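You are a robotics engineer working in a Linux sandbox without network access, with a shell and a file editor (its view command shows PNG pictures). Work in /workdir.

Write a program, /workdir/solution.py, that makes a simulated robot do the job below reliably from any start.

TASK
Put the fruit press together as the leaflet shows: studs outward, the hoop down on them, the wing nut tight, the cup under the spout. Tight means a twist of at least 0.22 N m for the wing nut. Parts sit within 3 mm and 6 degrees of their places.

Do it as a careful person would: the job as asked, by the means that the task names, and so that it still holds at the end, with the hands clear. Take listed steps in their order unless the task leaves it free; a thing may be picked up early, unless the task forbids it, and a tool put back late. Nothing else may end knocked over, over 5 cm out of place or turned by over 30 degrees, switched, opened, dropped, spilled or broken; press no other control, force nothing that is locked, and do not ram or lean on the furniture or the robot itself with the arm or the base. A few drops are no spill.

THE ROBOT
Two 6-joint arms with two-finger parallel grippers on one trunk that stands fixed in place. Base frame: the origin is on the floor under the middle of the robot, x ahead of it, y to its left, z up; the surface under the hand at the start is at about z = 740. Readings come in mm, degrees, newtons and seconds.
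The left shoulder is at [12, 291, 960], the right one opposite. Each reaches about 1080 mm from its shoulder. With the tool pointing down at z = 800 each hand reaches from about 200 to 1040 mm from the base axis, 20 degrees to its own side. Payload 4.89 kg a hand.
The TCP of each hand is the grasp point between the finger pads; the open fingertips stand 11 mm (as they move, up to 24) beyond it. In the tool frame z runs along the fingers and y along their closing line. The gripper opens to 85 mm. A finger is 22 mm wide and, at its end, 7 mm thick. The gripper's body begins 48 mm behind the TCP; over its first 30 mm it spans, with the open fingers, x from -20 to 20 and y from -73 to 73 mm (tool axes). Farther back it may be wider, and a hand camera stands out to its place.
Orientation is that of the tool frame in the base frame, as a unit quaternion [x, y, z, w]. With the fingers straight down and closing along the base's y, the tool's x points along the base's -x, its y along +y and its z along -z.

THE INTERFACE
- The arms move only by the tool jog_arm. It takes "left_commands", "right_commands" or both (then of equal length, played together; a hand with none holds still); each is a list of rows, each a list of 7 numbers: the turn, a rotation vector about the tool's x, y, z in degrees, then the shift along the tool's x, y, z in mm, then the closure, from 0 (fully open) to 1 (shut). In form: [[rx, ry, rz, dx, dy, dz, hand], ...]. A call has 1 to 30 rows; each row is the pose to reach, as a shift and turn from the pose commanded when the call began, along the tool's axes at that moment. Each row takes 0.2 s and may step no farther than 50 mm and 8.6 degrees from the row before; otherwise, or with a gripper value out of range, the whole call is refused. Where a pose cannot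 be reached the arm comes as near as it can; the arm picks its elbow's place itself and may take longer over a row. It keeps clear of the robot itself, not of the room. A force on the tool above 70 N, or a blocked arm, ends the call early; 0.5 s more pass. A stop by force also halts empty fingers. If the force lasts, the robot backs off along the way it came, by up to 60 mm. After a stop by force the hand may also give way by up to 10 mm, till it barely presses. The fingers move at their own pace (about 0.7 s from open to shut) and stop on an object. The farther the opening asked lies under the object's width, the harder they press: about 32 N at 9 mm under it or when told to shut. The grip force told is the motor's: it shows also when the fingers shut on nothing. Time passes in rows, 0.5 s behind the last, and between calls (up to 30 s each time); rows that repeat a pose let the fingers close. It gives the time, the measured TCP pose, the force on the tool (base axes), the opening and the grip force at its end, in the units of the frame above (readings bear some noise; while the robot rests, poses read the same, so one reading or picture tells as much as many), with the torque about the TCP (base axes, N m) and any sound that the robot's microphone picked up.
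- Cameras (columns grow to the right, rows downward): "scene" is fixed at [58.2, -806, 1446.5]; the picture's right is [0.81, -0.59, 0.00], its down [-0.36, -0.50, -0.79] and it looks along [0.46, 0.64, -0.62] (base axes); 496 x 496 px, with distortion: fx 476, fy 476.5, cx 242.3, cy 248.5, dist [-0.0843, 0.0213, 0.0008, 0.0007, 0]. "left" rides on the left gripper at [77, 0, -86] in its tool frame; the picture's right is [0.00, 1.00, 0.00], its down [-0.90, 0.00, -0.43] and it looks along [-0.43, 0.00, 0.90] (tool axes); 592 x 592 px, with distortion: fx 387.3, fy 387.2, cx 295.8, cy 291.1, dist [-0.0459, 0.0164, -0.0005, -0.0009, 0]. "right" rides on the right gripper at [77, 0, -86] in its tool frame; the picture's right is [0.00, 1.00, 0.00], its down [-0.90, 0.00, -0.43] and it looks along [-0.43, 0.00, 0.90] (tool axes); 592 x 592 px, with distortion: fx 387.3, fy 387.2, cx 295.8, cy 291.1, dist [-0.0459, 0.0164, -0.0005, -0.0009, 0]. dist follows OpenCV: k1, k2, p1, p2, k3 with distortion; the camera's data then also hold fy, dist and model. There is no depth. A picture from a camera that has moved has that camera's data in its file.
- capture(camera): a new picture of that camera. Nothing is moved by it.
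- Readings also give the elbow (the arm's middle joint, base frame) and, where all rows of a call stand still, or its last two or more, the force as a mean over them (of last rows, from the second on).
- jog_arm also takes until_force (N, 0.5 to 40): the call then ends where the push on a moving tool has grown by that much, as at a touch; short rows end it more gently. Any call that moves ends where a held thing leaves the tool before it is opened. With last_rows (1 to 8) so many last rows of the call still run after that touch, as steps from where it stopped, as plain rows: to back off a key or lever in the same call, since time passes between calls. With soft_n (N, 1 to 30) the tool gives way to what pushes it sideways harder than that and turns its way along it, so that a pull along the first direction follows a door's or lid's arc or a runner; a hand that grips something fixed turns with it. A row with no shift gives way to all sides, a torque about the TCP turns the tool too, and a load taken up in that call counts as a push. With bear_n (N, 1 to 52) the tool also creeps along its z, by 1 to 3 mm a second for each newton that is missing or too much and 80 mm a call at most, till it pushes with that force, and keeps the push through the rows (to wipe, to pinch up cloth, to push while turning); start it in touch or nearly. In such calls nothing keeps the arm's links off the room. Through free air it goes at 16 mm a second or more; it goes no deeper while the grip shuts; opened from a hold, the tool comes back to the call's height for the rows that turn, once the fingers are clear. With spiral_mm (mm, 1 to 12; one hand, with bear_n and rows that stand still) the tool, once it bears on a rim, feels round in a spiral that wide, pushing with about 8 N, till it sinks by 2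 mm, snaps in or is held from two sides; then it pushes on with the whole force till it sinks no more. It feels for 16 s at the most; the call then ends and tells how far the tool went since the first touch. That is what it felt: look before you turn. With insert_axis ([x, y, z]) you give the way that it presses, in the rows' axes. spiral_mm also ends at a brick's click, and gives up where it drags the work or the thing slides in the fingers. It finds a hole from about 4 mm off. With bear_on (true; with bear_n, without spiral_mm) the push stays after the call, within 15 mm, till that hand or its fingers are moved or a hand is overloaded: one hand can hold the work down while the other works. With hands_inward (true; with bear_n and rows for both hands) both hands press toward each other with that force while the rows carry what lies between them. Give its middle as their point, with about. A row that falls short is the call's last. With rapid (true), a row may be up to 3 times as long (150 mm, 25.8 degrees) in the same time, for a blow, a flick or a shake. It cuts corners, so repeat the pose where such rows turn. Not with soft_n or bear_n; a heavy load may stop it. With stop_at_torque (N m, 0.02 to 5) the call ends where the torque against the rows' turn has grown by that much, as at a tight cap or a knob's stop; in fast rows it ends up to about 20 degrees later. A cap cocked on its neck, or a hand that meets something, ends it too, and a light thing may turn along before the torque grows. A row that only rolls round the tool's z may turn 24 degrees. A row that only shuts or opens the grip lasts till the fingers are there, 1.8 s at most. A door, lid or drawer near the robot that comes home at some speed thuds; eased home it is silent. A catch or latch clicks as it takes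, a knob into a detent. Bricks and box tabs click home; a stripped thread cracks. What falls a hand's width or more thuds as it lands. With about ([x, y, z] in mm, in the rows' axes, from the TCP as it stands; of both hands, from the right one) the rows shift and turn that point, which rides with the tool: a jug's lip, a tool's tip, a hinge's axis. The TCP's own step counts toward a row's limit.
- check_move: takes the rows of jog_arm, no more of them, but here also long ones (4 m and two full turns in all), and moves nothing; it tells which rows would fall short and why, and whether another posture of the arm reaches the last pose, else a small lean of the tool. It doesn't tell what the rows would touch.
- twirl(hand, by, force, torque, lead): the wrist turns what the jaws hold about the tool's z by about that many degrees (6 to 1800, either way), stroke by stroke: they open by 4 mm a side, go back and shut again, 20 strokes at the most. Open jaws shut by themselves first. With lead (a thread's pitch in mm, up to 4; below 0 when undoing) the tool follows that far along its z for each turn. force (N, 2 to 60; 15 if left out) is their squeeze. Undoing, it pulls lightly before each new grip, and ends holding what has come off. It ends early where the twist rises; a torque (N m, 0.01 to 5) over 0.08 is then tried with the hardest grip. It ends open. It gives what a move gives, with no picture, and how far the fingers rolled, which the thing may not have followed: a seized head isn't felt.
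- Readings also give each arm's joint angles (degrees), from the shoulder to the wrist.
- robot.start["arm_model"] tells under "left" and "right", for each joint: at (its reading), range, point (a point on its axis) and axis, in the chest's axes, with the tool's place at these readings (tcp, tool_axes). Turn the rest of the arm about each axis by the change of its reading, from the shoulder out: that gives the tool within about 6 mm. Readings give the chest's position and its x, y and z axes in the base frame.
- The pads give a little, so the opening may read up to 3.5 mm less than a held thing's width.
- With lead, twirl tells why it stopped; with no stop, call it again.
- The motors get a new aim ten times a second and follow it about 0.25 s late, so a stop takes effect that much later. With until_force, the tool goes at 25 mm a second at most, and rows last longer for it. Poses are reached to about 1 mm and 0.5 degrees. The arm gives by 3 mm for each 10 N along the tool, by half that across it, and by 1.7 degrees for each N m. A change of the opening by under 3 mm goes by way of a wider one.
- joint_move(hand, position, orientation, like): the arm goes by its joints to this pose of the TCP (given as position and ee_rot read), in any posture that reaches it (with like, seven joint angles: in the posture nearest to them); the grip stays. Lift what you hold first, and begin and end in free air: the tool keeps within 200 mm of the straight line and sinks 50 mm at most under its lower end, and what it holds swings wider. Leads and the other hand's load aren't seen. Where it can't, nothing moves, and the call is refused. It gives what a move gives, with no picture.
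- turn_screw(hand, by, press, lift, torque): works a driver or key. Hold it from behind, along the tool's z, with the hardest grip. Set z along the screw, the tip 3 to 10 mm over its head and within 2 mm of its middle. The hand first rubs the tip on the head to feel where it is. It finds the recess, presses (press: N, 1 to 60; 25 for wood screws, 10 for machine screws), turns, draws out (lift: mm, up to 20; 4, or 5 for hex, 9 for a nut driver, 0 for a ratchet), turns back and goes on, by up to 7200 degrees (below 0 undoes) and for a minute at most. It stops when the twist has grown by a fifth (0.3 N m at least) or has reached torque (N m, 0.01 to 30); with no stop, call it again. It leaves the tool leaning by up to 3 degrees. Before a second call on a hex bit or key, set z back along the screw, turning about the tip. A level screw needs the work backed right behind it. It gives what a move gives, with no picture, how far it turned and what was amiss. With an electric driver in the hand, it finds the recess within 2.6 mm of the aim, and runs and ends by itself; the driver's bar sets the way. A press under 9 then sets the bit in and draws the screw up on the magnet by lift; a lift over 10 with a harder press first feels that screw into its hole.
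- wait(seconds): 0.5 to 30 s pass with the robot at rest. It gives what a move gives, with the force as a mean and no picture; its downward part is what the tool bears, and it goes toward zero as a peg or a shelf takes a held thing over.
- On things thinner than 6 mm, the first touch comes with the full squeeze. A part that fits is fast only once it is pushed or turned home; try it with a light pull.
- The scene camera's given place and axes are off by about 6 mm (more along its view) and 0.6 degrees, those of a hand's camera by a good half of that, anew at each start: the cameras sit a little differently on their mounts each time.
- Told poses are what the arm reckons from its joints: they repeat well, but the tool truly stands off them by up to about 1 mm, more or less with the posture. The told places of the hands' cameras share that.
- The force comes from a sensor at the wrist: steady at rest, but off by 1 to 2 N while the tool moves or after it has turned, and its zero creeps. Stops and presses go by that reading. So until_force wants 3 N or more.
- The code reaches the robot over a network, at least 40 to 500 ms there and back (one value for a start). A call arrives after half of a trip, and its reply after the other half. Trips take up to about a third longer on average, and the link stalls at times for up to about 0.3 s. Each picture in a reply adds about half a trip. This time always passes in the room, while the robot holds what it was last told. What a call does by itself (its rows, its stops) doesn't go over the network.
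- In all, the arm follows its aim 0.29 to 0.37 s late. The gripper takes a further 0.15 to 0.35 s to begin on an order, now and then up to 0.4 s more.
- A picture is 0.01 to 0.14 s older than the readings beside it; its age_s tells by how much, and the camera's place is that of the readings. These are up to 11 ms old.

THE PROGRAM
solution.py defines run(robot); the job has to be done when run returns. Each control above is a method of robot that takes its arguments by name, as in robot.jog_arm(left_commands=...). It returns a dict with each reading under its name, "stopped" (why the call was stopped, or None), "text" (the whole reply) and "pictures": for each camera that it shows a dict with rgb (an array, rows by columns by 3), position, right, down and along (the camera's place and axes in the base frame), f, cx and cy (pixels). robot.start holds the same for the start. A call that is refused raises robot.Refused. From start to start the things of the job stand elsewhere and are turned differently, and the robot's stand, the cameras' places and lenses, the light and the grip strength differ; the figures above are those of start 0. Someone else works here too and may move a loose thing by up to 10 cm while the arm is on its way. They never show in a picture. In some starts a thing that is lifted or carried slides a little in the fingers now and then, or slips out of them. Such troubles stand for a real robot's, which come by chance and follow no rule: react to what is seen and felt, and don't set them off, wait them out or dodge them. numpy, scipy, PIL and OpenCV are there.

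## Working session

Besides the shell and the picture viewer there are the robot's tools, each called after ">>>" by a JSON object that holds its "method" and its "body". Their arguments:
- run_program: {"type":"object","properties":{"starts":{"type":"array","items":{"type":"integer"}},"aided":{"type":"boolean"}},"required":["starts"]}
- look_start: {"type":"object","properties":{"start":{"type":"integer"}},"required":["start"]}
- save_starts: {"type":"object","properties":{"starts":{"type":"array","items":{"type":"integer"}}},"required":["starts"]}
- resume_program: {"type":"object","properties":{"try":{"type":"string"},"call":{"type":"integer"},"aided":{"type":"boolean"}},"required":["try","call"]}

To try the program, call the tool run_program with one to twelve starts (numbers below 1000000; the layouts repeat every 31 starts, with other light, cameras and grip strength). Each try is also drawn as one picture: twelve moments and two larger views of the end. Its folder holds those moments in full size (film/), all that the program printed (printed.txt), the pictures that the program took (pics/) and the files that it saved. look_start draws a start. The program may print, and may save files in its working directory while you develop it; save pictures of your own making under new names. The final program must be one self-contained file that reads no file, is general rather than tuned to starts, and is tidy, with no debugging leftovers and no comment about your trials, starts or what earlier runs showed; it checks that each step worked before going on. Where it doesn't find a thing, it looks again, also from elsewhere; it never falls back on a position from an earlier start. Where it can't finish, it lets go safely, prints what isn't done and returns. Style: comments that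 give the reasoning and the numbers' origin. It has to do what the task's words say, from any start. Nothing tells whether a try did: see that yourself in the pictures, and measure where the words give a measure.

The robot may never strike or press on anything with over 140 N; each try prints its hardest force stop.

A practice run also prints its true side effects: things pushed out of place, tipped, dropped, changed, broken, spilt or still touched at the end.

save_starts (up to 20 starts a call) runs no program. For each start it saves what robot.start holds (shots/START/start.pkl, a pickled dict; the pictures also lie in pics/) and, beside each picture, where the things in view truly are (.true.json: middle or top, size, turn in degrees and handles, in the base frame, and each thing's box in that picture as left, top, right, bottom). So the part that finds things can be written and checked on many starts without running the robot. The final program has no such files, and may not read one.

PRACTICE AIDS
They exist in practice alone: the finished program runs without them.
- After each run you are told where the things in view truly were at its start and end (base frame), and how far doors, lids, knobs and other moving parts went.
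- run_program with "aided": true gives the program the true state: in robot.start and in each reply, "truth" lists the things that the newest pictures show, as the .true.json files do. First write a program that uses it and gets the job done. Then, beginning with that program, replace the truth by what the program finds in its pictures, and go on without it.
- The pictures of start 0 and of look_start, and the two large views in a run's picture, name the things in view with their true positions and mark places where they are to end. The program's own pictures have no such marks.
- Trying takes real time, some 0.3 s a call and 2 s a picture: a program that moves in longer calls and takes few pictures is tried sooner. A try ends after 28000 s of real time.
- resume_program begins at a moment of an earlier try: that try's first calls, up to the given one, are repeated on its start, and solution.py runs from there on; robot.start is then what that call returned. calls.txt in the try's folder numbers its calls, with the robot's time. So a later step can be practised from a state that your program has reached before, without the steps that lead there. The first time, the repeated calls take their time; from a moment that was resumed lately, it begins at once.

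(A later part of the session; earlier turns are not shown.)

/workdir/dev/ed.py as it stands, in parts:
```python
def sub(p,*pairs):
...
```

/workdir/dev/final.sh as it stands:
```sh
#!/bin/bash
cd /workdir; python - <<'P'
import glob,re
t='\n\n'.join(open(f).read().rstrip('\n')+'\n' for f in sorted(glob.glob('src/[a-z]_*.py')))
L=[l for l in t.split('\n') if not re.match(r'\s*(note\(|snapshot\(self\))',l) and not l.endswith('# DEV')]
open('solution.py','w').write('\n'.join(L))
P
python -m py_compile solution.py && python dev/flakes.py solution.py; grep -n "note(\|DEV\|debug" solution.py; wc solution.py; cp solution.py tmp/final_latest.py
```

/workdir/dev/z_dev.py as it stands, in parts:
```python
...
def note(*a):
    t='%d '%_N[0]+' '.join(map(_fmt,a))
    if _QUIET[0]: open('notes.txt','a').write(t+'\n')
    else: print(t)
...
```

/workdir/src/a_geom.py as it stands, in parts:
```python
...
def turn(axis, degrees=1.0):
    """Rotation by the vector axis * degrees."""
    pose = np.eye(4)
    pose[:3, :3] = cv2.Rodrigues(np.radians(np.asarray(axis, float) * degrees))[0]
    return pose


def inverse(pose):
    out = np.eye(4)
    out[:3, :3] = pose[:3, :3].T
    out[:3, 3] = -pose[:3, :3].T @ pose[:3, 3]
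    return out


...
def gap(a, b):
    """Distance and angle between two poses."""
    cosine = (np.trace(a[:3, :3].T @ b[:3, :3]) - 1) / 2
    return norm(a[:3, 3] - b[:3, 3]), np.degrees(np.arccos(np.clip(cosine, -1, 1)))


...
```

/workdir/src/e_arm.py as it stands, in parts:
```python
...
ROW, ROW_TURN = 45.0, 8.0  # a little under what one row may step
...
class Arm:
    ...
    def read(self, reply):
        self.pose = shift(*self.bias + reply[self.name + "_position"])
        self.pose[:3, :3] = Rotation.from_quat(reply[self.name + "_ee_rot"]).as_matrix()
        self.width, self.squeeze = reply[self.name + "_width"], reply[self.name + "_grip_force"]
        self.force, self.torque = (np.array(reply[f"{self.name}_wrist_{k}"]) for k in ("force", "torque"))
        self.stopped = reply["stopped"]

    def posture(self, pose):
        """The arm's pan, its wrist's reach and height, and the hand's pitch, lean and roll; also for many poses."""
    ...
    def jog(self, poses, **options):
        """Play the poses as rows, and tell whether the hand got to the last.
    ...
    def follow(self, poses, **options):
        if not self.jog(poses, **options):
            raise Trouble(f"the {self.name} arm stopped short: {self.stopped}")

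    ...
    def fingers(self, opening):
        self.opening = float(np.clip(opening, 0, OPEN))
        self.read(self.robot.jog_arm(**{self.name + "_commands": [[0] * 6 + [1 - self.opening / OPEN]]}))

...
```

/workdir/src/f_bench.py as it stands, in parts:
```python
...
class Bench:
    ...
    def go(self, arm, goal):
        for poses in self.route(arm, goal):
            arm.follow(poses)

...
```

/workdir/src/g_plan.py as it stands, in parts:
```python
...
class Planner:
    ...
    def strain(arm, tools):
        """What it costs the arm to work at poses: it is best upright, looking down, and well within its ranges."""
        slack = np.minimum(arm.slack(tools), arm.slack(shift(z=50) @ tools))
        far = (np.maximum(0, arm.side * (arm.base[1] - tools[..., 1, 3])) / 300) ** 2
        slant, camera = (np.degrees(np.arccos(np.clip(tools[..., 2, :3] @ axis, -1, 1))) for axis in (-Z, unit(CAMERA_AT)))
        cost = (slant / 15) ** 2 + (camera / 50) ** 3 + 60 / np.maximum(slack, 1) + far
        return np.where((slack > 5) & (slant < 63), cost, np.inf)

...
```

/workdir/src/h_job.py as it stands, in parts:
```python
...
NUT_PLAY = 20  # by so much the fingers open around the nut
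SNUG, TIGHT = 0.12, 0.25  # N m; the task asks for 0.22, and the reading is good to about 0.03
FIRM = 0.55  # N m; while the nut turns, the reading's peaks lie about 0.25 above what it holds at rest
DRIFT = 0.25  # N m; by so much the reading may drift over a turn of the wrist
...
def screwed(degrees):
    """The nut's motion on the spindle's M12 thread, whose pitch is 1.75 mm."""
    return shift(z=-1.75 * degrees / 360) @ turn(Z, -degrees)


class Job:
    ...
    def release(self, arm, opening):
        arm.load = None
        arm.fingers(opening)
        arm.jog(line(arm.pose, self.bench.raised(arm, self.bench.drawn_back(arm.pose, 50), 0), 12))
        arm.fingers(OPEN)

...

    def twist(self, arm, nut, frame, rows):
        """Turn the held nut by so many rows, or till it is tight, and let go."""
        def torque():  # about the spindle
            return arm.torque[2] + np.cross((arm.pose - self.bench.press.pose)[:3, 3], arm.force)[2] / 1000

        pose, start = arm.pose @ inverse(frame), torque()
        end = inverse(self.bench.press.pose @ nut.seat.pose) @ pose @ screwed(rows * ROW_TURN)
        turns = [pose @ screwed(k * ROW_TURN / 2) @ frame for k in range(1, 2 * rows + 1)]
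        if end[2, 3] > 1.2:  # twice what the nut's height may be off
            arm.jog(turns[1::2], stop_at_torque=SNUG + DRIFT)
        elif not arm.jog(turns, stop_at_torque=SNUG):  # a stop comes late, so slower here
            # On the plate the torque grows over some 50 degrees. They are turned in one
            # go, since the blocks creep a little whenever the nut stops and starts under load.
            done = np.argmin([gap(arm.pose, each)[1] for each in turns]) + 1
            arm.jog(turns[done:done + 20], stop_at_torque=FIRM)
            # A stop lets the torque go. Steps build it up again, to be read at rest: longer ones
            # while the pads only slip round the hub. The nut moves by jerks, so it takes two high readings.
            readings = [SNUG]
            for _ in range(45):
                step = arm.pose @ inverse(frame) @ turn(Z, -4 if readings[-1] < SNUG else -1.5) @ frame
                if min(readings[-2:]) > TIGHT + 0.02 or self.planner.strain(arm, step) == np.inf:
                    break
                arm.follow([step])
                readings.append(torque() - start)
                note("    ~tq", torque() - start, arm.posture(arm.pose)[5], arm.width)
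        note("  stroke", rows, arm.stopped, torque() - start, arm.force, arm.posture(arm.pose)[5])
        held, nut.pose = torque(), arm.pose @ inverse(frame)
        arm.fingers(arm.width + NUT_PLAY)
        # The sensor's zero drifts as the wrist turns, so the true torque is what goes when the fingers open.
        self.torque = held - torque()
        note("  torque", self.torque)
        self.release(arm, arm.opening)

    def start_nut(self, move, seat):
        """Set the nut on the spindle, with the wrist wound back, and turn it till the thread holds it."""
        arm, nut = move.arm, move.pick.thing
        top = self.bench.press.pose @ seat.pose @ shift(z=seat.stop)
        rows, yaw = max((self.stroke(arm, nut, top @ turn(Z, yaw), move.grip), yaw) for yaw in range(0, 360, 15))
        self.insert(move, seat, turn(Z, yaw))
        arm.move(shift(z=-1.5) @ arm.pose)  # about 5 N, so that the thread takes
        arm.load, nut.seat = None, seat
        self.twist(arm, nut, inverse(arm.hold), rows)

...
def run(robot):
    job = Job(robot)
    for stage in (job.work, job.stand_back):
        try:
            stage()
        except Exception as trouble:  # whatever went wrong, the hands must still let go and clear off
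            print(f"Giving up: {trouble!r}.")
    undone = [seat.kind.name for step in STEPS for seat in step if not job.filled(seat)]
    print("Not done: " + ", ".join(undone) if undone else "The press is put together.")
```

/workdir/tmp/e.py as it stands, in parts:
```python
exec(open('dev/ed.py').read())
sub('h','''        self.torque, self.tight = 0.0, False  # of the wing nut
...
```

```bash
cd /workdir && sed -n 60,140p src/b_parts.py; cat dev/meas.py; cat tmp/t039.txt | cut -c1-200 | head -3
```

```text
def plain_shape():
    return Shape(3).box(-12, 12, -54, 54, 0, 34).finish()


def plate_shape():
    return Shape(3).wall(circle(40), circle(6.7), 0, 6).wall(circle(16, 24), circle(6.7, 24), 6, 18).finish()


def stave_shape():
    profile = np.array([(-4.9, 0), (4.9, 0), (4.9, 90), (0.9, 98), (-4.9, 98)])
    shape = Shape(2.5).prism(profile, -15.7, 15.7, SIDEWAYS)
    return shape.prism(circle(3, 12), -3.1, 3.2, shift(*STUD) @ turn(X, -90)).finish()


def hoop_shape():
    return Shape(5).wall(circle(90.6, 48), circle(87.6, 48), 0, 16.2).finish()


def nut_shape():
    shape = Shape(2).wall(circle(12.3, 24), circle(6.4, 24), 0, 20.6)
    wing = np.array([(11, 5.4), (28.7, 13), (28.7, 26), (26.5, 29), (21, 29), (11, 20.6)])
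    for side in (0, 180):
        shape.prism(wing, -2.8, 2.8, turn(Z, side) @ turn(X, 90))
    return shape.finish()


def cup_shape():
    shape = Shape(3).wall(circle(24.2), circle(23.1), 0.5, 34.7, flare=1.17).prism(circle(22.9), 0, 2.6)
    return shape.prism(circle(28.5), 32.8, 34.5, solid=False).finish()


def fingertip(width):
    """How far the tips stand beyond the TCP; the fingers swing out as they close."""
    return np.interp(width, (0, 21, 42, 59, 85), (24, 24.3, 22.3, 19.3, 11))


@functools.lru_cache(None)
def hand_shape(width, inner=None):
    """The hand in its tool frame; with `inner`, all it sweeps while closing to that width."""
    half, tip = width / 2, fingertip(width)
    near, far = (half, tip) if inner is None else (inner / 2, max(tip, fingertip(inner)))
    knuckle = np.array([(-6, -95), (76, -95), (max(66, half + 33), -35), (half + 31, tip - 44),
                        (half + 12, tip - 37), (half - 1, tip - 37)])
    shape = Shape(20)
    for side in (np.eye(4), turn(Z, 180)):
        shape.box(-11, 11, near, half + 7.5, tip - 38, far, side)
        shape.box(-11, 11, half, half + 12.5, tip - 38, tip - 6, side)
        shape.prism(knuckle, -19.5, 19.5, side @ SIDEWAYS)
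    shape.box(-22, 22, -38, 38, -80, -48).prism(circle(39, 12), -100, -75).prism(circle(42, 12), -290, -100)
    return shape.box(36, 98, -18, 18, -130, -80).box(-60, -36, -25, 25, -124, -81).finish()


class Kind:
    """What all things of one sort share.

    `fold` is their symmetry about z (0: round). `tumbles` are the attitudes of
    a fallen one, as sets of tilts of its z and spins about it, the likelier first.
    """

    def __init__(self, name, shape, colour, fold, count=1, tumbles=()):
        self.name, self.shape, self.colour, self.fold, self.count = name, shape, colour, fold, count
        self.tumbles = tumbles
        # A few samples are enough for searching.
        sharp = np.flatnonzero(~shape.smooth)
        self.edges = sharp[scattered(np.c_[shape.points / np.ptp(shape.points, axis=0) ** 0.7, abs(shape.tangents)][sharp], 60)]
        self.skin = (shape.skin - 2.5 * shape.skin_normals)[scattered(shape.skin, 24)]


PLANK = Shape(20).box(-15.7, 15.7, -4.9, 4.9, 0, 94).finish()  # a stave without its stud
STAVE_FLIPS = [np.eye(4)] + [about(49 * Z, turn(axis, 180)) for axis in (X, Y, Z)]
PRESS = Kind("press", press_shape(), None, 1)
RACK = Kind("rack", rack_shape(), "wood", 2)
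LEAFLET = Kind("leaflet", leaflet_shape(), None, 1)
AROUND = range(0, 360, 45)
BOARD = Kind("half-round board", board_shape(), "wood", 1, 2,
             [((0, 90, 137, 180, 204), (0,)), ((12, 25, 40, 60, 120, 140, 155, 168), AROUND)])
NOTCHED = Kind("notched block", notched_shape(), "wood", 2, 2,
               [((0, 90, 180), (0, 90)), ((12, 25, 40, 60, 120, 140, 155, 168), (0, 90)), ((90,), (30, 50, 65, 78, 102, 115, 130, 150))])
PLAIN = Kind("plain block", plain_shape(), "wood", 2, 2,
             [((0, 90), (0, 90)), ((12, 25, 40, 60), (0, 90)), ((90,), (30, 50, 65, 78))])
PLATE = Kind("pressure plate", plate_shape(), None, 0, 1, [((0, 180), (0,)), ((15, 30, 50, 70, 110, 130, 153), (0,))])
import numpy as np,sys
def meas(s,txt):
    v=np.array(txt.split(),float).reshape(-1,4); p=v[0]; st=v[1:11]
    yaw=p[3]+np.mean((st[:,3]-p[3]+18)%36-18)
    R=lambda a:np.array([[np.cos(np.radians(a)),-np.sin(np.radians(a))],[np.sin(np.radians(a)),np.cos(np.radians(a))]])
    c=p[:2]-R(yaw)@[36,0]; w=lambda a,m:(a+m/2)%m-m/2
    def best(t,seats,z,m): return min((np.linalg.norm(np.r_[t[:2]-c-R(yaw+a)@o,t[2]-z]),abs(w(t[3]-yaw-a-180*(z==853),m)) if m else 0,a) for a,o in seats)
    S=[best(t,[(36*k,[0,83.15]) for k in range(10)],853,360) for t in st]
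    o=[best(v[11],[(0,[0,0])],878,0)]+[best(v[k],[(a,[0,38.4]) for a in(0,180)],818,360) for k in(12,15)]+[best(v[13],[(a,[28,0]) for a in(0,180)],835,180),best(v[14],[(a,[28,0]) for a in(90,270)],861,180)]
    print(s,'sockets',len({x[2] for x in S}),'staves %.1f mm %.0f deg'%(max(x[0] for x in S),max(x[1] for x in S)),' '.join('%s %.1f/%.0f'%(n,*x[:2]) for n,x in zip('hoop board board notched plain'.split(),o)))
for l in open(sys.argv[1]):
    s,t=l.split(':'); meas(s,t)
246: 719 -11 825 -91 744 -55 853 17 789 73 853 125 694 -54 853 -19 695 104 853 -163 747 104 853 162 787 -26 853 53 803 24 853 90 652 -23 853 -55 653 74 853 -127 637 26 853 -90 721 25 878 -137 681 25 8
247: 781 -68 825 -82 858 -20 853 98 762 -115 853 -10 716 -90 853 -47 790 50 853 170 739 43 853 -153 703 7 853 -118 694 -44 853 -82 813 -107 853 27 835 27 853 134 850 -71 853 62 777 -32 878 -24 738 -38
248: 593 -76 825 -87 656 12 853 129 613 40 853 165 522 6 853 -123 562 38 853 -159 526 -92 853 -51 570 -120 853 -15 675 -37 853 93 661 -86 853 57 508 -44 853 -87 620 -118 853 21 591 -38 878 21 552 -42 
```

```bash
cd /workdir && python - <<'P'
exec(open('dev/ed.py').read())
s=open('src/h_job.py').read()
a=s.index('    def twist('); b=s.index('    def start_nut(')
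sub('h', s[a:b], '''    def twist(self, arm, nut, frame, rows):
        """Turn the held nut by so many rows, or till it is tight, and let go."""
        def torque():  # about the spindle
            return arm.torque[2] + np.cross((arm.pose - self.bench.press.pose)[:3, 3], arm.force)[2] / 1000

        pose, start, held = arm.pose @ inverse(frame), torque(), -np.inf
        end = inverse(self.bench.press.pose @ nut.seat.pose) @ pose @ screwed(rows * ROW_TURN)
        turns = [pose @ screwed(k * ROW_TURN / 2) @ frame for k in range(1, 2 * rows + 1)]
        if end[2, 3] > 1.2:  # twice what the nut's height may be off
            arm.jog(turns[1::2], stop_at_torque=SNUG + DRIFT)
        elif not arm.jog(turns, stop_at_torque=SNUG):  # a stop comes late, so slower here
            # On the plate the torque grows over some 50 degrees. They are turned in one
            # call, since the blocks creep a little whenever the nut stops and starts under load.
            done = np.argmin([gap(arm.pose, each)[1] for each in turns]) + 1
            arm.jog(turns[done:done + 20], stop_at_torque=FIRM)
            # A stop lets the torque go. Steps build it up again, to be read at rest: longer ones while
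            # the pads only slip round the hub. The nut moves by jerks, so the lesser of two readings counts.
            last = start + SNUG
            for _ in range(45):
                step = arm.pose @ inverse(frame) @ turn(Z, -4 if last < start + SNUG else -1.5) @ frame
                if held - start > TIGHT + 0.02 or self.planner.strain(arm, step) == np.inf:
                    break
                arm.follow([step])
                held, last = min(last, torque()), torque()
                note("    ~tq", torque() - start, arm.posture(arm.pose)[5], arm.width)
        note("  stroke", rows, arm.stopped, torque() - start, arm.force, arm.posture(arm.pose)[5])
        nut.pose = arm.pose @ inverse(frame)
        arm.fingers(arm.width + NUT_PLAY)
        # The sensor's zero drifts as the wrist turns, so the true torque is what goes when the fingers open.
        self.torque = held - torque()
        note("  torque", self.torque)
        self.release(arm, arm.opening)

''', '''else "The press is put together.")''', '''else f"The press is put together; its wing nut holds {job.torque:.2f} N m.")''')
P
dev/build.sh dev/x13.py; echo "040_start1139 324 -25" > tmp/variant.txt; grep -n "def strain" -A14 src/g_plan.py
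```

```text
82:    def strain(arm, tools):
83-        """What it costs the arm to work at poses: it is best upright, looking down, and well within its ranges."""
84-        slack = np.minimum(arm.slack(tools), arm.slack(shift(z=50) @ tools))
85-        far = (np.maximum(0, arm.side * (arm.base[1] - tools[..., 1, 3])) / 300) ** 2
86-        slant, camera = (np.degrees(np.arccos(np.clip(tools[..., 2, :3] @ axis, -1, 1))) for axis in (-Z, unit(CAMERA_AT)))
87-        cost = (slant / 15) ** 2 + (camera / 50) ** 3 + 60 / np.maximum(slack, 1) + far
88-        return np.where((slack > 5) & (slant < 63), cost, np.inf)
89-
90-    def crowding(self, arm, grip, tool, thing, gaps):
91-        """What the things around cost a hand that opens by one of the gaps, and the best opening."""
92-        best = np.inf, 0
93-        for side_gap in gaps:
94-            opening = min(round(grip.width + 2 * side_gap), OPEN)
95-            hand = Body(hand_shape(opening, round(grip.width)), tool)
96-            above = [Body(hand_shape(opening), self.bench.drawn_back(tool, k)) for k in (25, 55)]
```

>>> {"method": "resume_program", "body": {"try": "040_start1139", "call": 324, "aided": true}}

```text
start 1139: the program ran to its end; ended at 737 s after 30 calls; force stops 0; side effects: fp nut is still touched; picture: runs/047_start1139/film.png
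truly, at the start (base frame, mm): press base middle [770.0, -56.0, 825.0], turned -90.0 degrees; basket stave middle [731.0, 476.0, 789.0], turned 79.0 degrees; basket stave middle [601.0, 152.0, 799.0], turned -76.0 degrees; basket stave middle [816.0, 143.0, 789.0], turned -95.0 degrees; basket stave middle [715.0, 320.0, 789.0], turned -49.0 degrees; basket stave middle [559.0, -25.0, 789.0], turned -66.0 degrees; basket stave middle [738.0, 215.0, 789.0], turned 47.0 degrees; basket stave middle [528.0, 333.0, 789.0], turned 14.0 degrees; basket stave middle [703.0, 156.0, 789.0], turned -116.0 degrees; basket stave middle [955.0, 51.0, 789.0], turned -173.0 degrees; basket stave middle [647.0, 454.0, 789.0], turned -38.0 degrees; iron hoop middle [973.0, 298.0, 748.0], turned -162.0 degrees; half round board middle [604.0, -319.0, 754.0], turned 3.0 degrees; notched block middle [857.0, -306.0, 757.0], turned -110.0 degrees; plain block middle [853.0, -423.0, 757.0], turned -13.0 degrees; half round board middle [682.0, -511.0, 754.0], turned -66.0 degrees
truly, at the end (base frame, mm): press base middle [770.0, -56.0, 825.0], turned -90.0 degrees; basket stave middle [731.0, 476.0, 789.0], turned 79.0 degrees; basket stave middle [601.0, 152.0, 799.0], turned -76.0 degrees; basket stave middle [816.0, 143.0, 789.0], turned -95.0 degrees; basket stave middle [715.0, 320.0, 789.0], turned -49.0 degrees; basket stave middle [738.0, 215.0, 789.0], turned 47.0 degrees; basket stave middle [528.0, 333.0, 789.0], turned 14.0 degrees; basket stave middle [703.0, 156.0, 789.0], turned -116.0 degrees; basket stave middle [955.0, 51.0, 789.0], turned -173.0 degrees; basket stave middle [647.0, 454.0, 789.0], turned -38.0 degrees; iron hoop middle [973.0, 298.0, 748.0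], turned -162.0 degrees; half round board middle [731.0, -20.0, 818.0], turned 90.0 degrees; notched block middle [771.0, 7.0, 835.0], turned -91.0 degrees; plain block middle [798.0, -22.0, 861.0], turned 0.0 degrees; half round board middle [807.0, -22.0, 818.0], turned -90.0 degrees; notched block middle [771.0, -49.0, 835.0], turned 90.0 degrees
1   press [-0.2 0.3 -0.3 0 0 0] 0.80
1   nut 0.27 [-0.2 0.1 -0.2] 0.54
yaw 37 ha 0 -39 0 | no -27 0 0 | pl 1 28 1 | ha 0 38 0
6   width 23.30 24.60
rows 20 w 23.3 roll -8
9     ~tq 0.28 -138.46 24.70
10     ~tq 0.24 -139.66 24.70
11     ~tq 0.15 -141.09 24.70
12     ~tq 0.41 -142.33 24.70
13     ~tq 0.60 -143.61 24.70
13   stroke 20 None 0.60 [-2 1.7 -0.1] -143.61
14   torque 0.40
18   press [-0.2 0.1 -0.3 0 0 0] 0.78
18   nut 0.00 [-0.2 0.2 -0.5] 0.65
yaw 94 ha 0 -39 0 | no -27 1 -1 | pl 2 28 -1 | ha 2 37 0
23   width 24.50 24.60
back -18 -25 -37 -47 -44 -65 -58
30 END real 153 cpu 1 clock 737
```

```bash
cd /workdir && dev/final.sh && cp solution.py tmp/final_048.py && rm -rf tmp/src_048 && cp -r src tmp/src_048 && diff tmp/final_039.py solution.py; df -h /workdir | tail -1; free -g | head -2
```

```text
longest line 147
  2226  14816 116341 solution.py
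1738c1738,1739
< SNUG, TIGHT = 0.12, 0.27  # N m; the task asks for 0.22, and the reading is good to about 0.03
---
> SNUG, TIGHT = 0.12, 0.25  # N m; the task asks for 0.22, and the reading is good to about 0.03
> FIRM = 0.55  # N m; while the nut turns, the reading's peaks lie about 0.25 above what it holds at rest
2020c2021
<         pose, start = arm.pose @ inverse(frame), torque()
---
>         pose, start, held = arm.pose @ inverse(frame), torque(), -np.inf
2026,2027c2027,2033
<             # On the plate, the pads slip round the hub till a wing meets a finger; then
<             # the torque grows by 0.1 N m a degree. So go on in small steps, reading it at rest.
---
>             # On the plate the torque grows over some 50 degrees. They are turned in one
>             # call, since the blocks creep a little whenever the nut stops and starts under load.
>             done = np.argmin([gap(arm.pose, each)[1] for each in turns]) + 1
>             arm.jog(turns[done:done + 20], stop_at_torque=FIRM)
>             # A stop lets the torque go. Steps build it up again, to be read at rest: longer ones while
>             # the pads only slip round the hub. The nut moves by jerks, so the lesser of two readings counts.
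>             last = start + SNUG
2029,2030c2035,2036
<                 step = arm.pose @ inverse(frame) @ turn(Z, -1.5) @ frame
<                 if torque() - start > TIGHT + 0.08 or self.planner.strain(arm, step) == np.inf:
---
>                 step = arm.pose @ inverse(frame) @ turn(Z, -4 if last < start + SNUG else -1.5) @ frame
>                 if held - start > TIGHT + 0.02 or self.planner.strain(arm, step) == np.inf:
2033c2039,2040
<         held, nut.pose = torque(), arm.pose @ inverse(frame)
---
>                 held, last = min(last, torque()), torque()
>         nut.pose = arm.pose @ inverse(frame)
2219c2226
<     print("Not done: " + ", ".join(undone) if undone else "The press is put together.")
---
>     print("Not done: " + ", ".join(undone) if undone else f"The press is put together; its wing nut holds {job.torque:.2f} N m.")
/dev/vda        252G  8.4G   73G  11% /
               total        used        free      shared  buff/cache   available
Mem:               3           0           3           0           0           3
```

>>> {"method": "run_program", "body": {"starts": [256,257,258,259,260,261,262,263,264,265], "aided": false}}

```text
start 256: the program ran to its end; ended at 1924 s after 783 calls; force stops 0; side effects: none; picture: runs/048_start256/film.png
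truly, at the start (base frame, mm): press base middle [820.0, 194.0, 825.0], turned -90.0 degrees; basket stave middle [629.0, 727.0, 789.0], turned -121.0 degrees; basket stave middle [727.0, 576.0, 789.0], turned 80.0 degrees; basket stave middle [586.0, 422.0, 789.0], turned -80.0 degrees; basket stave middle [771.0, 377.0, 747.0], turned 75.0 degrees; basket stave middle [596.0, 562.0, 789.0], turned 31.0 degrees; basket stave middle [746.0, 683.0, 789.0], turned -115.0 degrees; basket stave middle [698.0, 700.0, 789.0], turned -33.0 degrees; basket stave middle [619.0, 369.0, 789.0], turned -157.0 degrees; basket stave middle [864.0, 401.0, 748.0], turned -86.0 degrees; basket stave middle [743.0, 438.0, 789.0], turned 5.0 degrees; iron hoop middle [872.0, 550.0, 748.0], turned -3.0 degrees; half round board middle [645.0, -250.0, 754.0], turned 117.0 degrees; notched block middle [601.0, -61.0, 757.0], turned -175.0 degrees; plain block middle [953.0, -268.0, 757.0], turned -167.0 degrees; half round board middle [804.0, -69.0, 754.0], turned -70.0 degrees
truly, at the end (base frame, mm): press base middle [820.0, 194.0, 825.0], turned -90.0 degrees; basket stave middle [888.0, 181.0, 853.0], turned 54.0 degrees; basket stave middle [846.0, 151.0, 853.0], turned 18.0 degrees; basket stave middle [888.0, 279.0, 853.0], turned 126.0 degrees; basket stave middle [736.0, 230.0, 853.0], turned -90.0 degrees; basket stave middle [752.0, 278.0, 853.0], turned -126.0 degrees; basket stave middle [795.0, 309.0, 853.0], turned -162.0 degrees; basket stave middle [794.0, 151.0, 853.0], turned -18.0 degrees; basket stave middle [752.0, 181.0, 853.0], turned -54.0 degrees; basket stave middle [846.0, 309.0, 853.0], turned 161.0 degrees; basket stave middle [903.0, 230.0, 853.0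], turned 90.0 degrees; iron hoop middle [821.0, 231.0, 878.0], turned -39.0 degrees; half round board middle [781.0, 230.0, 818.0], turned 90.0 degrees; notched block middle [821.0, 202.0, 835.0], turned -90.0 degrees; plain block middle [792.0, 229.0, 861.0], turned 1.0 degrees; half round board middle [860.0, 231.0, 818.0], turned -90.0 degrees
Trying again: the stave does not go in.
Trying again: the wing nut has shifted in the hand.
Trying again: the wing nut has shifted in the hand.
The press is put together; its wing nut holds 0.49 N m.

start 257: the program ran to its end; ended at 1379 s after 621 calls; force stops 0; side effects: none; picture: runs/048_start257/film.png
truly, at the start (base frame, mm): press base middle [580.0, 49.0, 825.0], turned -90.0 degrees; basket stave middle [493.0, 568.0, 789.0], turned 49.0 degrees; basket stave middle [522.0, 256.0, 789.0], turned -103.0 degrees; basket stave middle [547.0, 418.0, 789.0], turned 147.0 degrees; basket stave middle [397.0, 297.0, 799.0], turned -89.0 degrees; basket stave middle [333.0, 265.0, 789.0], turned 70.0 degrees; basket stave middle [426.0, 361.0, 799.0], turned 93.0 degrees; basket stave middle [623.0, 245.0, 789.0], turned -162.0 degrees; basket stave middle [699.0, 251.0, 789.0], turned -74.0 degrees; basket stave middle [335.0, 403.0, 789.0], turned -28.0 degrees; basket stave middle [338.0, 321.0, 789.0], turned 162.0 degrees; iron hoop middle [750.0, 419.0, 748.0], turned -108.0 degrees; half round board middle [375.0, -213.0, 754.0], turned -90.0 degrees; notched block middle [686.0, -214.0, 757.0], turned 174.0 degrees; plain block middle [498.0, -413.0, 757.0], turned 22.0 degrees; half round board middle [463.0, -236.0, 754.0], turned -87.0 degrees
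truly, at the end (base frame, mm): press base middle [580.0, 49.0, 825.0], turned -90.0 degrees; basket stave middle [648.0, 37.0, 853.0], turned 54.0 degrees; basket stave middle [606.0, 165.0, 853.0], turned 162.0 degrees; basket stave middle [663.0, 86.0, 853.0], turned 90.0 degrees; basket stave middle [606.0, 6.0, 853.0], turned 18.0 degrees; basket stave middle [513.0, 36.0, 853.0], turned -54.0 degrees; basket stave middle [647.0, 134.0, 853.0], turned 126.0 degrees; basket stave middle [497.0, 85.0, 853.0], turned -90.0 degrees; basket stave middle [554.0, 165.0, 853.0], turned -162.0 degrees; basket stave middle [555.0, 6.0, 853.0], turned -18.0 degrees; basket stave middle [513.0, 134.0, 853.0], turned -126.0 degrees; iron hoop middle [580.0, 85.0, 878.0], turned -17.0 degrees; half round board middle [542.0, 85.0, 818.0], turned 91.0 degrees; notched block middle [579.0, 113.0, 835.0], turned 90.0 degrees; plain block middle [552.0, 85.0, 861.0], turned -178.0 degrees; half round board middle [617.0, 86.0, 818.0], turned -89.0 degrees
Trying again: the right arm stopped short: stopped in row 15 (right hand): the held thing left the tool; the commanded pose is now the measured one.
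Trying again: the pressure plate is not where it was.
Trying again: the left arm stopped short: stopped in row 13 (left hand): the held thing left the tool; the commanded pose is now the measured one.
Trying again: the left arm stopped short: stopped in row 14 (left hand): the held thing left the tool; the commanded pose is now the measured one.
The press is put together; its wing nut holds 0.44 N m.

start 258: the program ran to its end; ended at 1167 s after 548 calls; force stops 0; side effects: none; picture: runs/048_start258/film.png
truly, at the start (base frame, mm): press base middle [593.0, 35.0, 825.0], turned -94.0 degrees; basket stave middle [514.0, 562.0, 789.0], turned 156.0 degrees; basket stave middle [333.0, 281.0, 789.0], turned -161.0 degrees; basket stave middle [521.0, 327.0, 756.0], turned 91.0 degrees; basket stave middle [520.0, 230.0, 789.0], turned 32.0 degrees; basket stave middle [397.0, 73.0, 789.0], turned 98.0 degrees; basket stave middle [353.0, 425.0, 789.0], turned 92.0 degrees; basket stave middle [629.0, 542.0, 789.0], turned -129.0 degrees; basket stave middle [474.0, 293.0, 789.0], turned -84.0 degrees; basket stave middle [429.0, 556.0, 789.0], turned 128.0 degrees; basket stave middle [606.0, 229.0, 789.0], turned -155.0 degrees; iron hoop middle [609.0, 368.0, 748.0], turned -97.0 degrees; half round board middle [363.0, -218.0, 754.0], turned 52.0 degrees; notched block middle [564.0, -206.0, 757.0], turned 170.0 degrees; plain block middle [583.0, -422.0, 757.0], turned -79.0 degrees; half round board middle [486.0, -264.0, 754.0], turned -92.0 degrees
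truly, at the end (base frame, mm): press base middle [593.0, 35.0, 825.0], turned -94.0 degrees; basket stave middle [626.0, 148.0, 853.0], turned 158.0 degrees; basket stave middle [574.0, 152.0, 853.0], turned -166.0 degrees; basket stave middle [678.0, 66.0, 853.0], turned 86.0 degrees; basket stave middle [564.0, -7.0, 853.0], turned -22.0 degrees; basket stave middle [512.0, 76.0, 853.0], turned -94.0 degrees; basket stave middle [531.0, 124.0, 853.0], turned -130.0 degrees; basket stave middle [665.0, 115.0, 853.0], turned 122.0 degrees; basket stave middle [615.0, -10.0, 853.0], turned 15.0 degrees; basket stave middle [660.0, 18.0, 853.0], turned 50.0 degrees; basket stave middle [525.0, 27.0, 853.0], turned -58.0 degrees; iron hoop middle [595.0, 72.0, 878.0], turned -137.0 degrees; half round board middle [556.0, 74.0, 818.0], turned 87.0 degrees; notched block middle [594.0, 44.0, 835.0], turned 87.0 degrees; plain block middle [623.0, 70.0, 861.0], turned -2.0 degrees; half round board middle [633.0, 69.0, 818.0], turned -93.0 degrees
The press is put together; its wing nut holds 0.41 N m.

start 259: the program ran to its end; ended at 1407 s after 616 calls; force stops 0; side effects: none; picture: runs/048_start259/film.png
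truly, at the start (base frame, mm): press base middle [604.0, 130.0, 825.0], turned 90.0 degrees; basket stave middle [542.0, 663.0, 789.0], turned -52.0 degrees; basket stave middle [444.0, 630.0, 789.0], turned 37.0 degrees; basket stave middle [592.0, 376.0, 789.0], turned 65.0 degrees; basket stave middle [427.0, 317.0, 789.0], turned -156.0 degrees; basket stave middle [543.0, 476.0, 789.0], turned 113.0 degrees; basket stave middle [488.0, 560.0, 789.0], turned -97.0 degrees; basket stave middle [322.0, 353.0, 789.0], turned 78.0 degrees; basket stave middle [649.0, 327.0, 789.0], turned -19.0 degrees; basket stave middle [496.0, 398.0, 789.0], turned -102.0 degrees; basket stave middle [396.0, 710.0, 789.0], turned -65.0 degrees; iron hoop middle [720.0, 581.0, 748.0], turned 152.0 degrees; half round board middle [361.0, -181.0, 754.0], turned 38.0 degrees; notched block middle [515.0, -84.0, 757.0], turned 86.0 degrees; plain block middle [584.0, -177.0, 757.0], turned 167.0 degrees; half round board middle [494.0, -206.0, 754.0], turned -79.0 degrees
truly, at the end (base frame, mm): press base middle [604.0, 130.0, 825.0], turned 90.0 degrees; basket stave middle [629.0, 174.0, 853.0], turned 162.0 degrees; basket stave middle [521.0, 93.0, 853.0], turned -90.0 degrees; basket stave middle [537.0, 143.0, 853.0], turned -126.0 degrees; basket stave middle [671.0, 143.0, 853.0], turned 126.0 degrees; basket stave middle [578.0, 173.0, 853.0], turned -162.0 degrees; iron hoop middle [604.0, 93.0, 878.0], turned 131.0 degrees; half round board middle [565.0, 94.0, 818.0], turned 91.0 degrees; notched block middle [603.0, 122.0, 835.0], turned 91.0 degrees; plain block middle [576.0, 93.0, 861.0], turned -178.0 degrees; half round board middle [642.0, 95.0, 818.0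], turned -89.0 degrees; notched block middle [605.0, 66.0, 835.0], turned 91.0 degrees; juice cup middle [603.0, 247.0, 773.0], turned 147.0 degrees; stave holder middle [410.0, 465.0, 753.0], turned -90.0 degrees
Trying again: the left arm stopped short: stopped in row 19 (left hand): the held thing left the tool; the commanded pose is now the measured one.
Trying again: the left arm stopped short: stopped in row 13 (left hand): the held thing left the tool; the commanded pose is now the measured one.
Trying again: the left arm stopped short: stopped in row 18 (left hand): the held thing left the tool; the commanded pose is now the measured one.
The press is put together; its wing nut holds 0.39 N m.

start 260: the program ran to its end; ended at 1316 s after 597 calls; force stops 0; side effects: none; picture: runs/048_start260/film.png
truly, at the start (base frame, mm): press base middle [569.0, 198.0, 825.0], turned -93.0 degrees; basket stave middle [383.0, 343.0, 789.0], turned -73.0 degrees; basket stave middle [450.0, 572.0, 789.0], turned 17.0 degrees; basket stave middle [413.0, 715.0, 789.0], turned 21.0 degrees; basket stave middle [294.0, 202.0, 789.0], turned -9.0 degrees; basket stave middle [636.0, 405.0, 789.0], turned -74.0 degrees; basket stave middle [282.0, 532.0, 789.0], turned 43.0 degrees; basket stave middle [295.0, 733.0, 789.0], turned -19.0 degrees; basket stave middle [477.0, 458.0, 747.0], turned 106.0 degrees; basket stave middle [369.0, 632.0, 799.0], turned 59.0 degrees; basket stave middle [553.0, 428.0, 789.0], turned 168.0 degrees; iron hoop middle [593.0, 614.0, 748.0], turned 76.0 degrees; half round board middle [333.0, -108.0, 754.0], turned -101.0 degrees; notched block middle [476.0, -34.0, 757.0], turned -100.0 degrees;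 plain block middle [633.0, -63.0, 757.0], turned -165.0 degrees; half round board middle [439.0, -162.0, 754.0], turned -87.0 degrees
truly, at the end (base frame, mm): press base middle [569.0, 198.0, 825.0], turned -93.0 degrees; basket stave middle [601.0, 312.0, 853.0], turned 159.0 degrees; basket stave middle [592.0, 154.0, 853.0], turned 15.0 degrees; basket stave middle [636.0, 181.0, 853.0], turned 51.0 degrees; basket stave middle [502.0, 189.0, 853.0], turned -57.0 degrees; basket stave middle [641.0, 279.0, 853.0], turned 123.0 degrees; basket stave middle [507.0, 286.0, 853.0], turned -129.0 degrees; basket stave middle [549.0, 315.0, 853.0], turned -165.0 degrees; basket stave middle [488.0, 238.0, 853.0], turned -93.0 degrees; basket stave middle [541.0, 156.0, 853.0], turned -21.0 degrees; basket stave middle [654.0, 230.0, 853.0], turned 87.0 degrees; iron hoop middle [571.0, 233.0, 878.0], turned 19.0 degrees; half round board middle [610.0, 233.0, 818.0], turned -92.0 degrees; notched block middle [571.0, 261.0, 835.0], turned -92.0 degrees; plain block middle [599.0, 233.0, 861.0], turned 180.0 degrees; half round board middle [533.0, 235.0, 818.0], turned 88.0 degrees
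Trying again: the fingers missed the notched block.
The press is put together; its wing nut holds 0.41 N m.

start 261: the program ran to its end; ended at 1383 s after 615 calls; force stops 0; side effects: none; picture: runs/048_start261/film.png
truly, at the start (base frame, mm): press base middle [730.0, 89.0, 825.0], turned -90.0 degrees; basket stave middle [762.0, 285.0, 789.0], turned 168.0 degrees; basket stave middle [676.0, 597.0, 789.0], turned -39.0 degrees; basket stave middle [477.0, 471.0, 789.0], turned -51.0 degrees; basket stave middle [649.0, 342.0, 789.0], turned -41.0 degrees; basket stave middle [481.0, 352.0, 789.0], turned 42.0 degrees; basket stave middle [674.0, 510.0, 747.0], turned -163.0 degrees; basket stave middle [685.0, 444.0, 748.0], turned -77.0 degrees; basket stave middle [632.0, 545.0, 789.0], turned 94.0 degrees; basket stave middle [503.0, 118.0, 789.0], turned -53.0 degrees; basket stave middle [569.0, 90.0, 789.0], turned -2.0 degrees; iron hoop middle [859.0, 448.0, 748.0], turned 118.0 degrees; half round board middle [505.0, -231.0, 754.0], turned 110.0 degrees; notched block middle [679.0, -362.0, 757.0], turned -91.0 degrees; plain block middle [830.0, -132.0, 757.0], turned 69.0 degrees; half round board middle [652.0, -168.0, 754.0], turned 23.0 degrees
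truly, at the end (base frame, mm): press base middle [730.0, 89.0, 825.0], turned -90.0 degrees; basket stave middle [647.0, 126.0, 853.0], turned -91.0 degrees; basket stave middle [814.0, 125.0, 853.0], turned 89.0 degrees; basket stave middle [705.0, 205.0, 853.0], turned -163.0 degrees; basket stave middle [704.0, 46.0, 853.0], turned -18.0 degrees; basket stave middle [797.0, 75.0, 853.0], turned 54.0 degrees; basket stave middle [755.0, 46.0, 853.0], turned 18.0 degrees; basket stave middle [756.0, 205.0, 853.0], turned 161.0 degrees; basket stave middle [798.0, 173.0, 853.0], turned 126.0 degrees; basket stave middle [663.0, 175.0, 853.0], turned -126.0 degrees; basket stave middle [662.0, 76.0, 853.0], turned -54.0 degrees; iron hoop middle [731.0, 125.0, 878.0], turned 30.0 degrees; half round board middle [769.0, 126.0, 818.0], turned -90.0 degrees; notched block middle [729.0, 153.0, 835.0], turned -90.0 degrees; plain block middle [702.0, 124.0, 861.0], turned -179.0 degrees; half round board middle [691.0, 125.0, 818.0], turned 90.0 degrees
The press is put together; its wing nut holds 0.38 N m.

start 262: the program ran to its end; ended at 1261 s after 565 calls; force stops 0; side effects: none; picture: runs/048_start262/film.png
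truly, at the start (base frame, mm): press base middle [800.0, 28.0, 825.0], turned -85.0 degrees; basket stave middle [517.0, 355.0, 789.0], turned -145.0 degrees; basket stave middle [577.0, 579.0, 789.0], turned 113.0 degrees; basket stave middle [853.0, 506.0, 789.0], turned -115.0 degrees; basket stave middle [531.0, 298.0, 789.0], turned -22.0 degrees; basket stave middle [548.0, 214.0, 789.0], turned 7.0 degrees; basket stave middle [713.0, 232.0, 789.0], turned -94.0 degrees; basket stave middle [645.0, 582.0, 789.0], turned -37.0 degrees; basket stave middle [801.0, 239.0, 789.0], turned 106.0 degrees; basket stave middle [799.0, 533.0, 789.0], turned -43.0 degrees; basket stave middle [526.0, 463.0, 789.0], turned -67.0 degrees; iron hoop middle [795.0, 365.0, 748.0], turned -90.0 degrees; half round board middle [566.0, -204.0, 754.0], turned -85.0 degrees; notched block middle [928.0, -263.0, 757.0], turned 13.0 degrees; plain block middle [743.0, -200.0, 757.0], turned -66.0 degrees; half round board middle [637.0, -377.0, 754.0], turned 5.0 degrees
truly, at the end (base frame, mm): press base middle [800.0, 28.0, 825.0], turned -85.0 degrees; basket stave middle [830.0, -13.0, 853.0], turned 23.0 degrees; basket stave middle [764.0, 140.0, 853.0], turned -157.0 degrees; basket stave middle [816.0, 145.0, 853.0], turned 167.0 degrees; basket stave middle [735.0, 9.0, 853.0], turned -48.0 degrees; basket stave middle [869.0, 21.0, 853.0], turned 59.0 degrees; basket stave middle [714.0, 56.0, 853.0], turned -85.0 degrees; basket stave middle [779.0, -18.0, 853.0], turned -13.0 degrees; basket stave middle [725.0, 107.0, 853.0], turned -121.0 degrees; basket stave middle [880.0, 72.0, 853.0], turned 95.0 degrees; basket stave middle [860.0, 119.0, 853.0], turned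 131.0 degrees; iron hoop middle [796.0, 64.0, 878.0], turned 23.0 degrees; half round board middle [835.0, 67.0, 818.0], turned -85.0 degrees; notched block middle [794.0, 91.0, 835.0], turned 95.0 degrees; plain block middle [770.0, 60.0, 861.0], turned 6.0 degrees; half round board middle [757.0, 59.0, 818.0], turned 95.0 degrees
The press is put together; its wing nut holds 0.43 N m.

start 263: the program ran to its end; ended at 1448 s after 627 calls; force stops 0; side effects: none; picture: runs/048_start263/film.png
truly, at the start (base frame, mm): press base middle [745.0, -44.0, 825.0], turned 95.0 degrees; basket stave middle [685.0, 293.0, 789.0], turned 162.0 degrees; basket stave middle [709.0, 243.0, 789.0], turned -150.0 degrees; basket stave middle [507.0, 140.0, 789.0], turned 127.0 degrees; basket stave middle [559.0, 147.0, 789.0], turned 51.0 degrees; basket stave middle [481.0, 414.0, 789.0], turned 54.0 degrees; basket stave middle [770.0, 505.0, 789.0], turned -136.0 degrees; basket stave middle [578.0, 584.0, 789.0], turned -122.0 degrees; basket stave middle [660.0, 434.0, 789.0], turned -157.0 degrees; basket stave middle [788.0, 156.0, 789.0], turned -174.0 degrees; basket stave middle [583.0, -115.0, 789.0], turned 112.0 degrees; iron hoop middle [853.0, 340.0, 748.0], turned -101.0 degrees; half round board middle [541.0, -224.0, 754.0], turned 101.0 degrees; notched block middle [750.0, -240.0, 757.0], turned -93.0 degrees; plain block middle [779.0, -295.0, 757.0], turned -94.0 degrees; half round board middle [635.0, -308.0, 754.0], turned -89.0 degrees
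truly, at the end (base frame, mm): press base middle [745.0, -44.0, 825.0], turned 95.0 degrees; basket stave middle [665.0, -87.0, 853.0], turned -85.0 degrees; basket stave middle [685.0, -134.0, 853.0], turned -49.0 degrees; basket stave middle [781.0, -157.0, 853.0], turned 23.0 degrees; basket stave middle [819.0, -123.0, 853.0], turned 59.0 degrees; basket stave middle [811.0, -25.0, 853.0], turned 131.0 degrees; basket stave middle [767.0, 1.0, 853.0], turned 167.0 degrees; basket stave middle [715.0, -3.0, 853.0], turned -157.0 degrees; basket stave middle [676.0, -37.0, 853.0], turned -121.0 degrees; basket stave middle [730.0, -161.0, 853.0], turned -13.0 degrees; basket stave middle [831.0, -73.0, 853.0], turned 96.0 degrees; iron hoop middle [748.0, -81.0, 878.0], turned -115.0 degrees; half round board middle [708.0, -84.0, 818.0], turned 96.0 degrees; notched block middle [745.0, -53.0, 835.0], turned 96.0 degrees; plain block middle [720.0, -83.0, 861.0], turned -173.0 degrees; half round board middle [785.0, -76.0, 818.0], turned -84.0 degrees
The press is put together; its wing nut holds 0.56 N m.

start 264: the program ran to its end; ended at 1505 s after 698 calls; force stops 0; side effects: none; picture: runs/048_start264/film.png
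truly, at the start (base frame, mm): press base middle [861.0, 155.0, 825.0], turned -89.0 degrees; basket stave middle [814.0, 500.0, 789.0], turned -133.0 degrees; basket stave middle [711.0, 679.0, 789.0], turned -161.0 degrees; basket stave middle [816.0, 646.0, 789.0], turned -123.0 degrees; basket stave middle [681.0, 194.0, 789.0], turned 76.0 degrees; basket stave middle [821.0, 554.0, 789.0], turned 3.0 degrees; basket stave middle [645.0, 628.0, 789.0], turned -135.0 degrees; basket stave middle [632.0, 471.0, 789.0], turned 17.0 degrees; basket stave middle [635.0, 389.0, 789.0], turned -140.0 degrees; basket stave middle [926.0, 385.0, 789.0], turned -31.0 degrees; basket stave middle [712.0, 476.0, 799.0], turned -110.0 degrees; iron hoop middle [992.0, 537.0, 748.0], turned -10.0 degrees; half round board middle [711.0, -276.0, 754.0], turned 175.0 degrees; notched block middle [999.0, -129.0, 757.0], turned -152.0 degrees; plain block middle [800.0, -50.0, 757.0], turned -112.0 degrees; half round board middle [1009.0, -304.0, 754.0], turned -4.0 degrees
truly, at the end (base frame, mm): press base middle [861.0, 155.0, 825.0], turned -89.0 degrees; basket stave middle [888.0, 111.0, 853.0], turned 18.0 degrees; basket stave middle [834.0, 270.0, 853.0], turned -161.0 degrees; basket stave middle [794.0, 141.0, 853.0], turned -54.0 degrees; basket stave middle [835.0, 111.0, 853.0], turned -18.0 degrees; basket stave middle [928.0, 241.0, 853.0], turned 126.0 degrees; basket stave middle [885.0, 270.0, 853.0], turned 163.0 degrees; basket stave middle [944.0, 191.0, 853.0], turned 90.0 degrees; basket stave middle [929.0, 143.0, 853.0], turned 54.0 degrees; basket stave middle [793.0, 239.0, 853.0], turned -126.0 degrees; basket stave middle [778.0, 190.0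, 853.0], turned -89.0 degrees; iron hoop middle [860.0, 191.0, 878.0], turned -42.0 degrees; half round board middle [822.0, 191.0, 818.0], turned 91.0 degrees; notched block middle [859.0, 217.0, 835.0], turned -92.0 degrees; plain block middle [889.0, 190.0, 861.0], turned -179.0 degrees; half round board middle [898.0, 188.0, 818.0], turned -89.0 degrees
Trying again: the right arm stopped short: stopped in row 7 (right hand): the held thing left the tool; the commanded pose is now the measured one.
Trying again: a part is stuck in the rack.
The press is put together; its wing nut holds 0.42 N m.

start 265: the program ran to its end; ended at 1237 s after 551 calls; force stops 0; side effects: none; picture: runs/048_start265/film.png
truly, at the start (base frame, mm): press base middle [610.0, 44.0, 825.0], turned -91.0 degrees; basket stave middle [416.0, 605.0, 789.0], turned -133.0 degrees; basket stave middle [614.0, 266.0, 789.0], turned 64.0 degrees; basket stave middle [328.0, 380.0, 789.0], turned -59.0 degrees; basket stave middle [549.0, 262.0, 789.0], turned -144.0 degrees; basket stave middle [343.0, 237.0, 789.0], turned -146.0 degrees; basket stave middle [486.0, 404.0, 789.0], turned -110.0 degrees; basket stave middle [487.0, 349.0, 789.0], turned -71.0 degrees; basket stave middle [330.0, 303.0, 789.0], turned -40.0 degrees; basket stave middle [716.0, 277.0, 789.0], turned -88.0 degrees; basket stave middle [497.0, 547.0, 789.0], turned 79.0 degrees; iron hoop middle [651.0, 451.0, 748.0], turned 129.0 degrees; half round board middle [351.0, -398.0, 754.0], turned 69.0 degrees; notched block middle [624.0, -460.0, 757.0], turned 131.0 degrees; plain block middle [568.0, -185.0, 757.0], turned -155.0 degrees; half round board middle [459.0, -218.0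, 754.0], turned -75.0 degrees
truly, at the end (base frame, mm): press base middle [610.0, 44.0, 825.0], turned -91.0 degrees; basket stave middle [679.0, 127.0, 853.0], turned 125.0 degrees; basket stave middle [542.0, 32.0, 853.0], turned -55.0 degrees; basket stave middle [583.0, 0.0, 853.0], turned -19.0 degrees; basket stave middle [586.0, 159.0, 853.0], turned -164.0 degrees; basket stave middle [528.0, 81.0, 853.0], turned -91.0 degrees; basket stave middle [694.0, 78.0, 853.0], turned 89.0 degrees; basket stave middle [638.0, 158.0, 853.0], turned 161.0 degrees; basket stave middle [545.0, 130.0, 853.0], turned -126.0 degrees; basket stave middle [635.0, 0.0, 853.0], turned 17.0 degrees; basket stave middle [677.0, 29.0, 853.0], turned 53.0 degrees; iron hoop middle [610.0, 79.0, 878.0], turned -126.0 degrees; half round board middle [572.0, 80.0, 818.0], turned 89.0 degrees; notched block middle [611.0, 108.0, 835.0], turned 89.0 degrees; plain block middle [583.0, 79.0, 861.0], turned 180.0 degrees; half round board middle [649.0, 80.0, 818.0], turned -90.0 degrees
Trying again: the half-round board is not where it was.
The press is put together; its wing nut holds 0.39 N m.
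```

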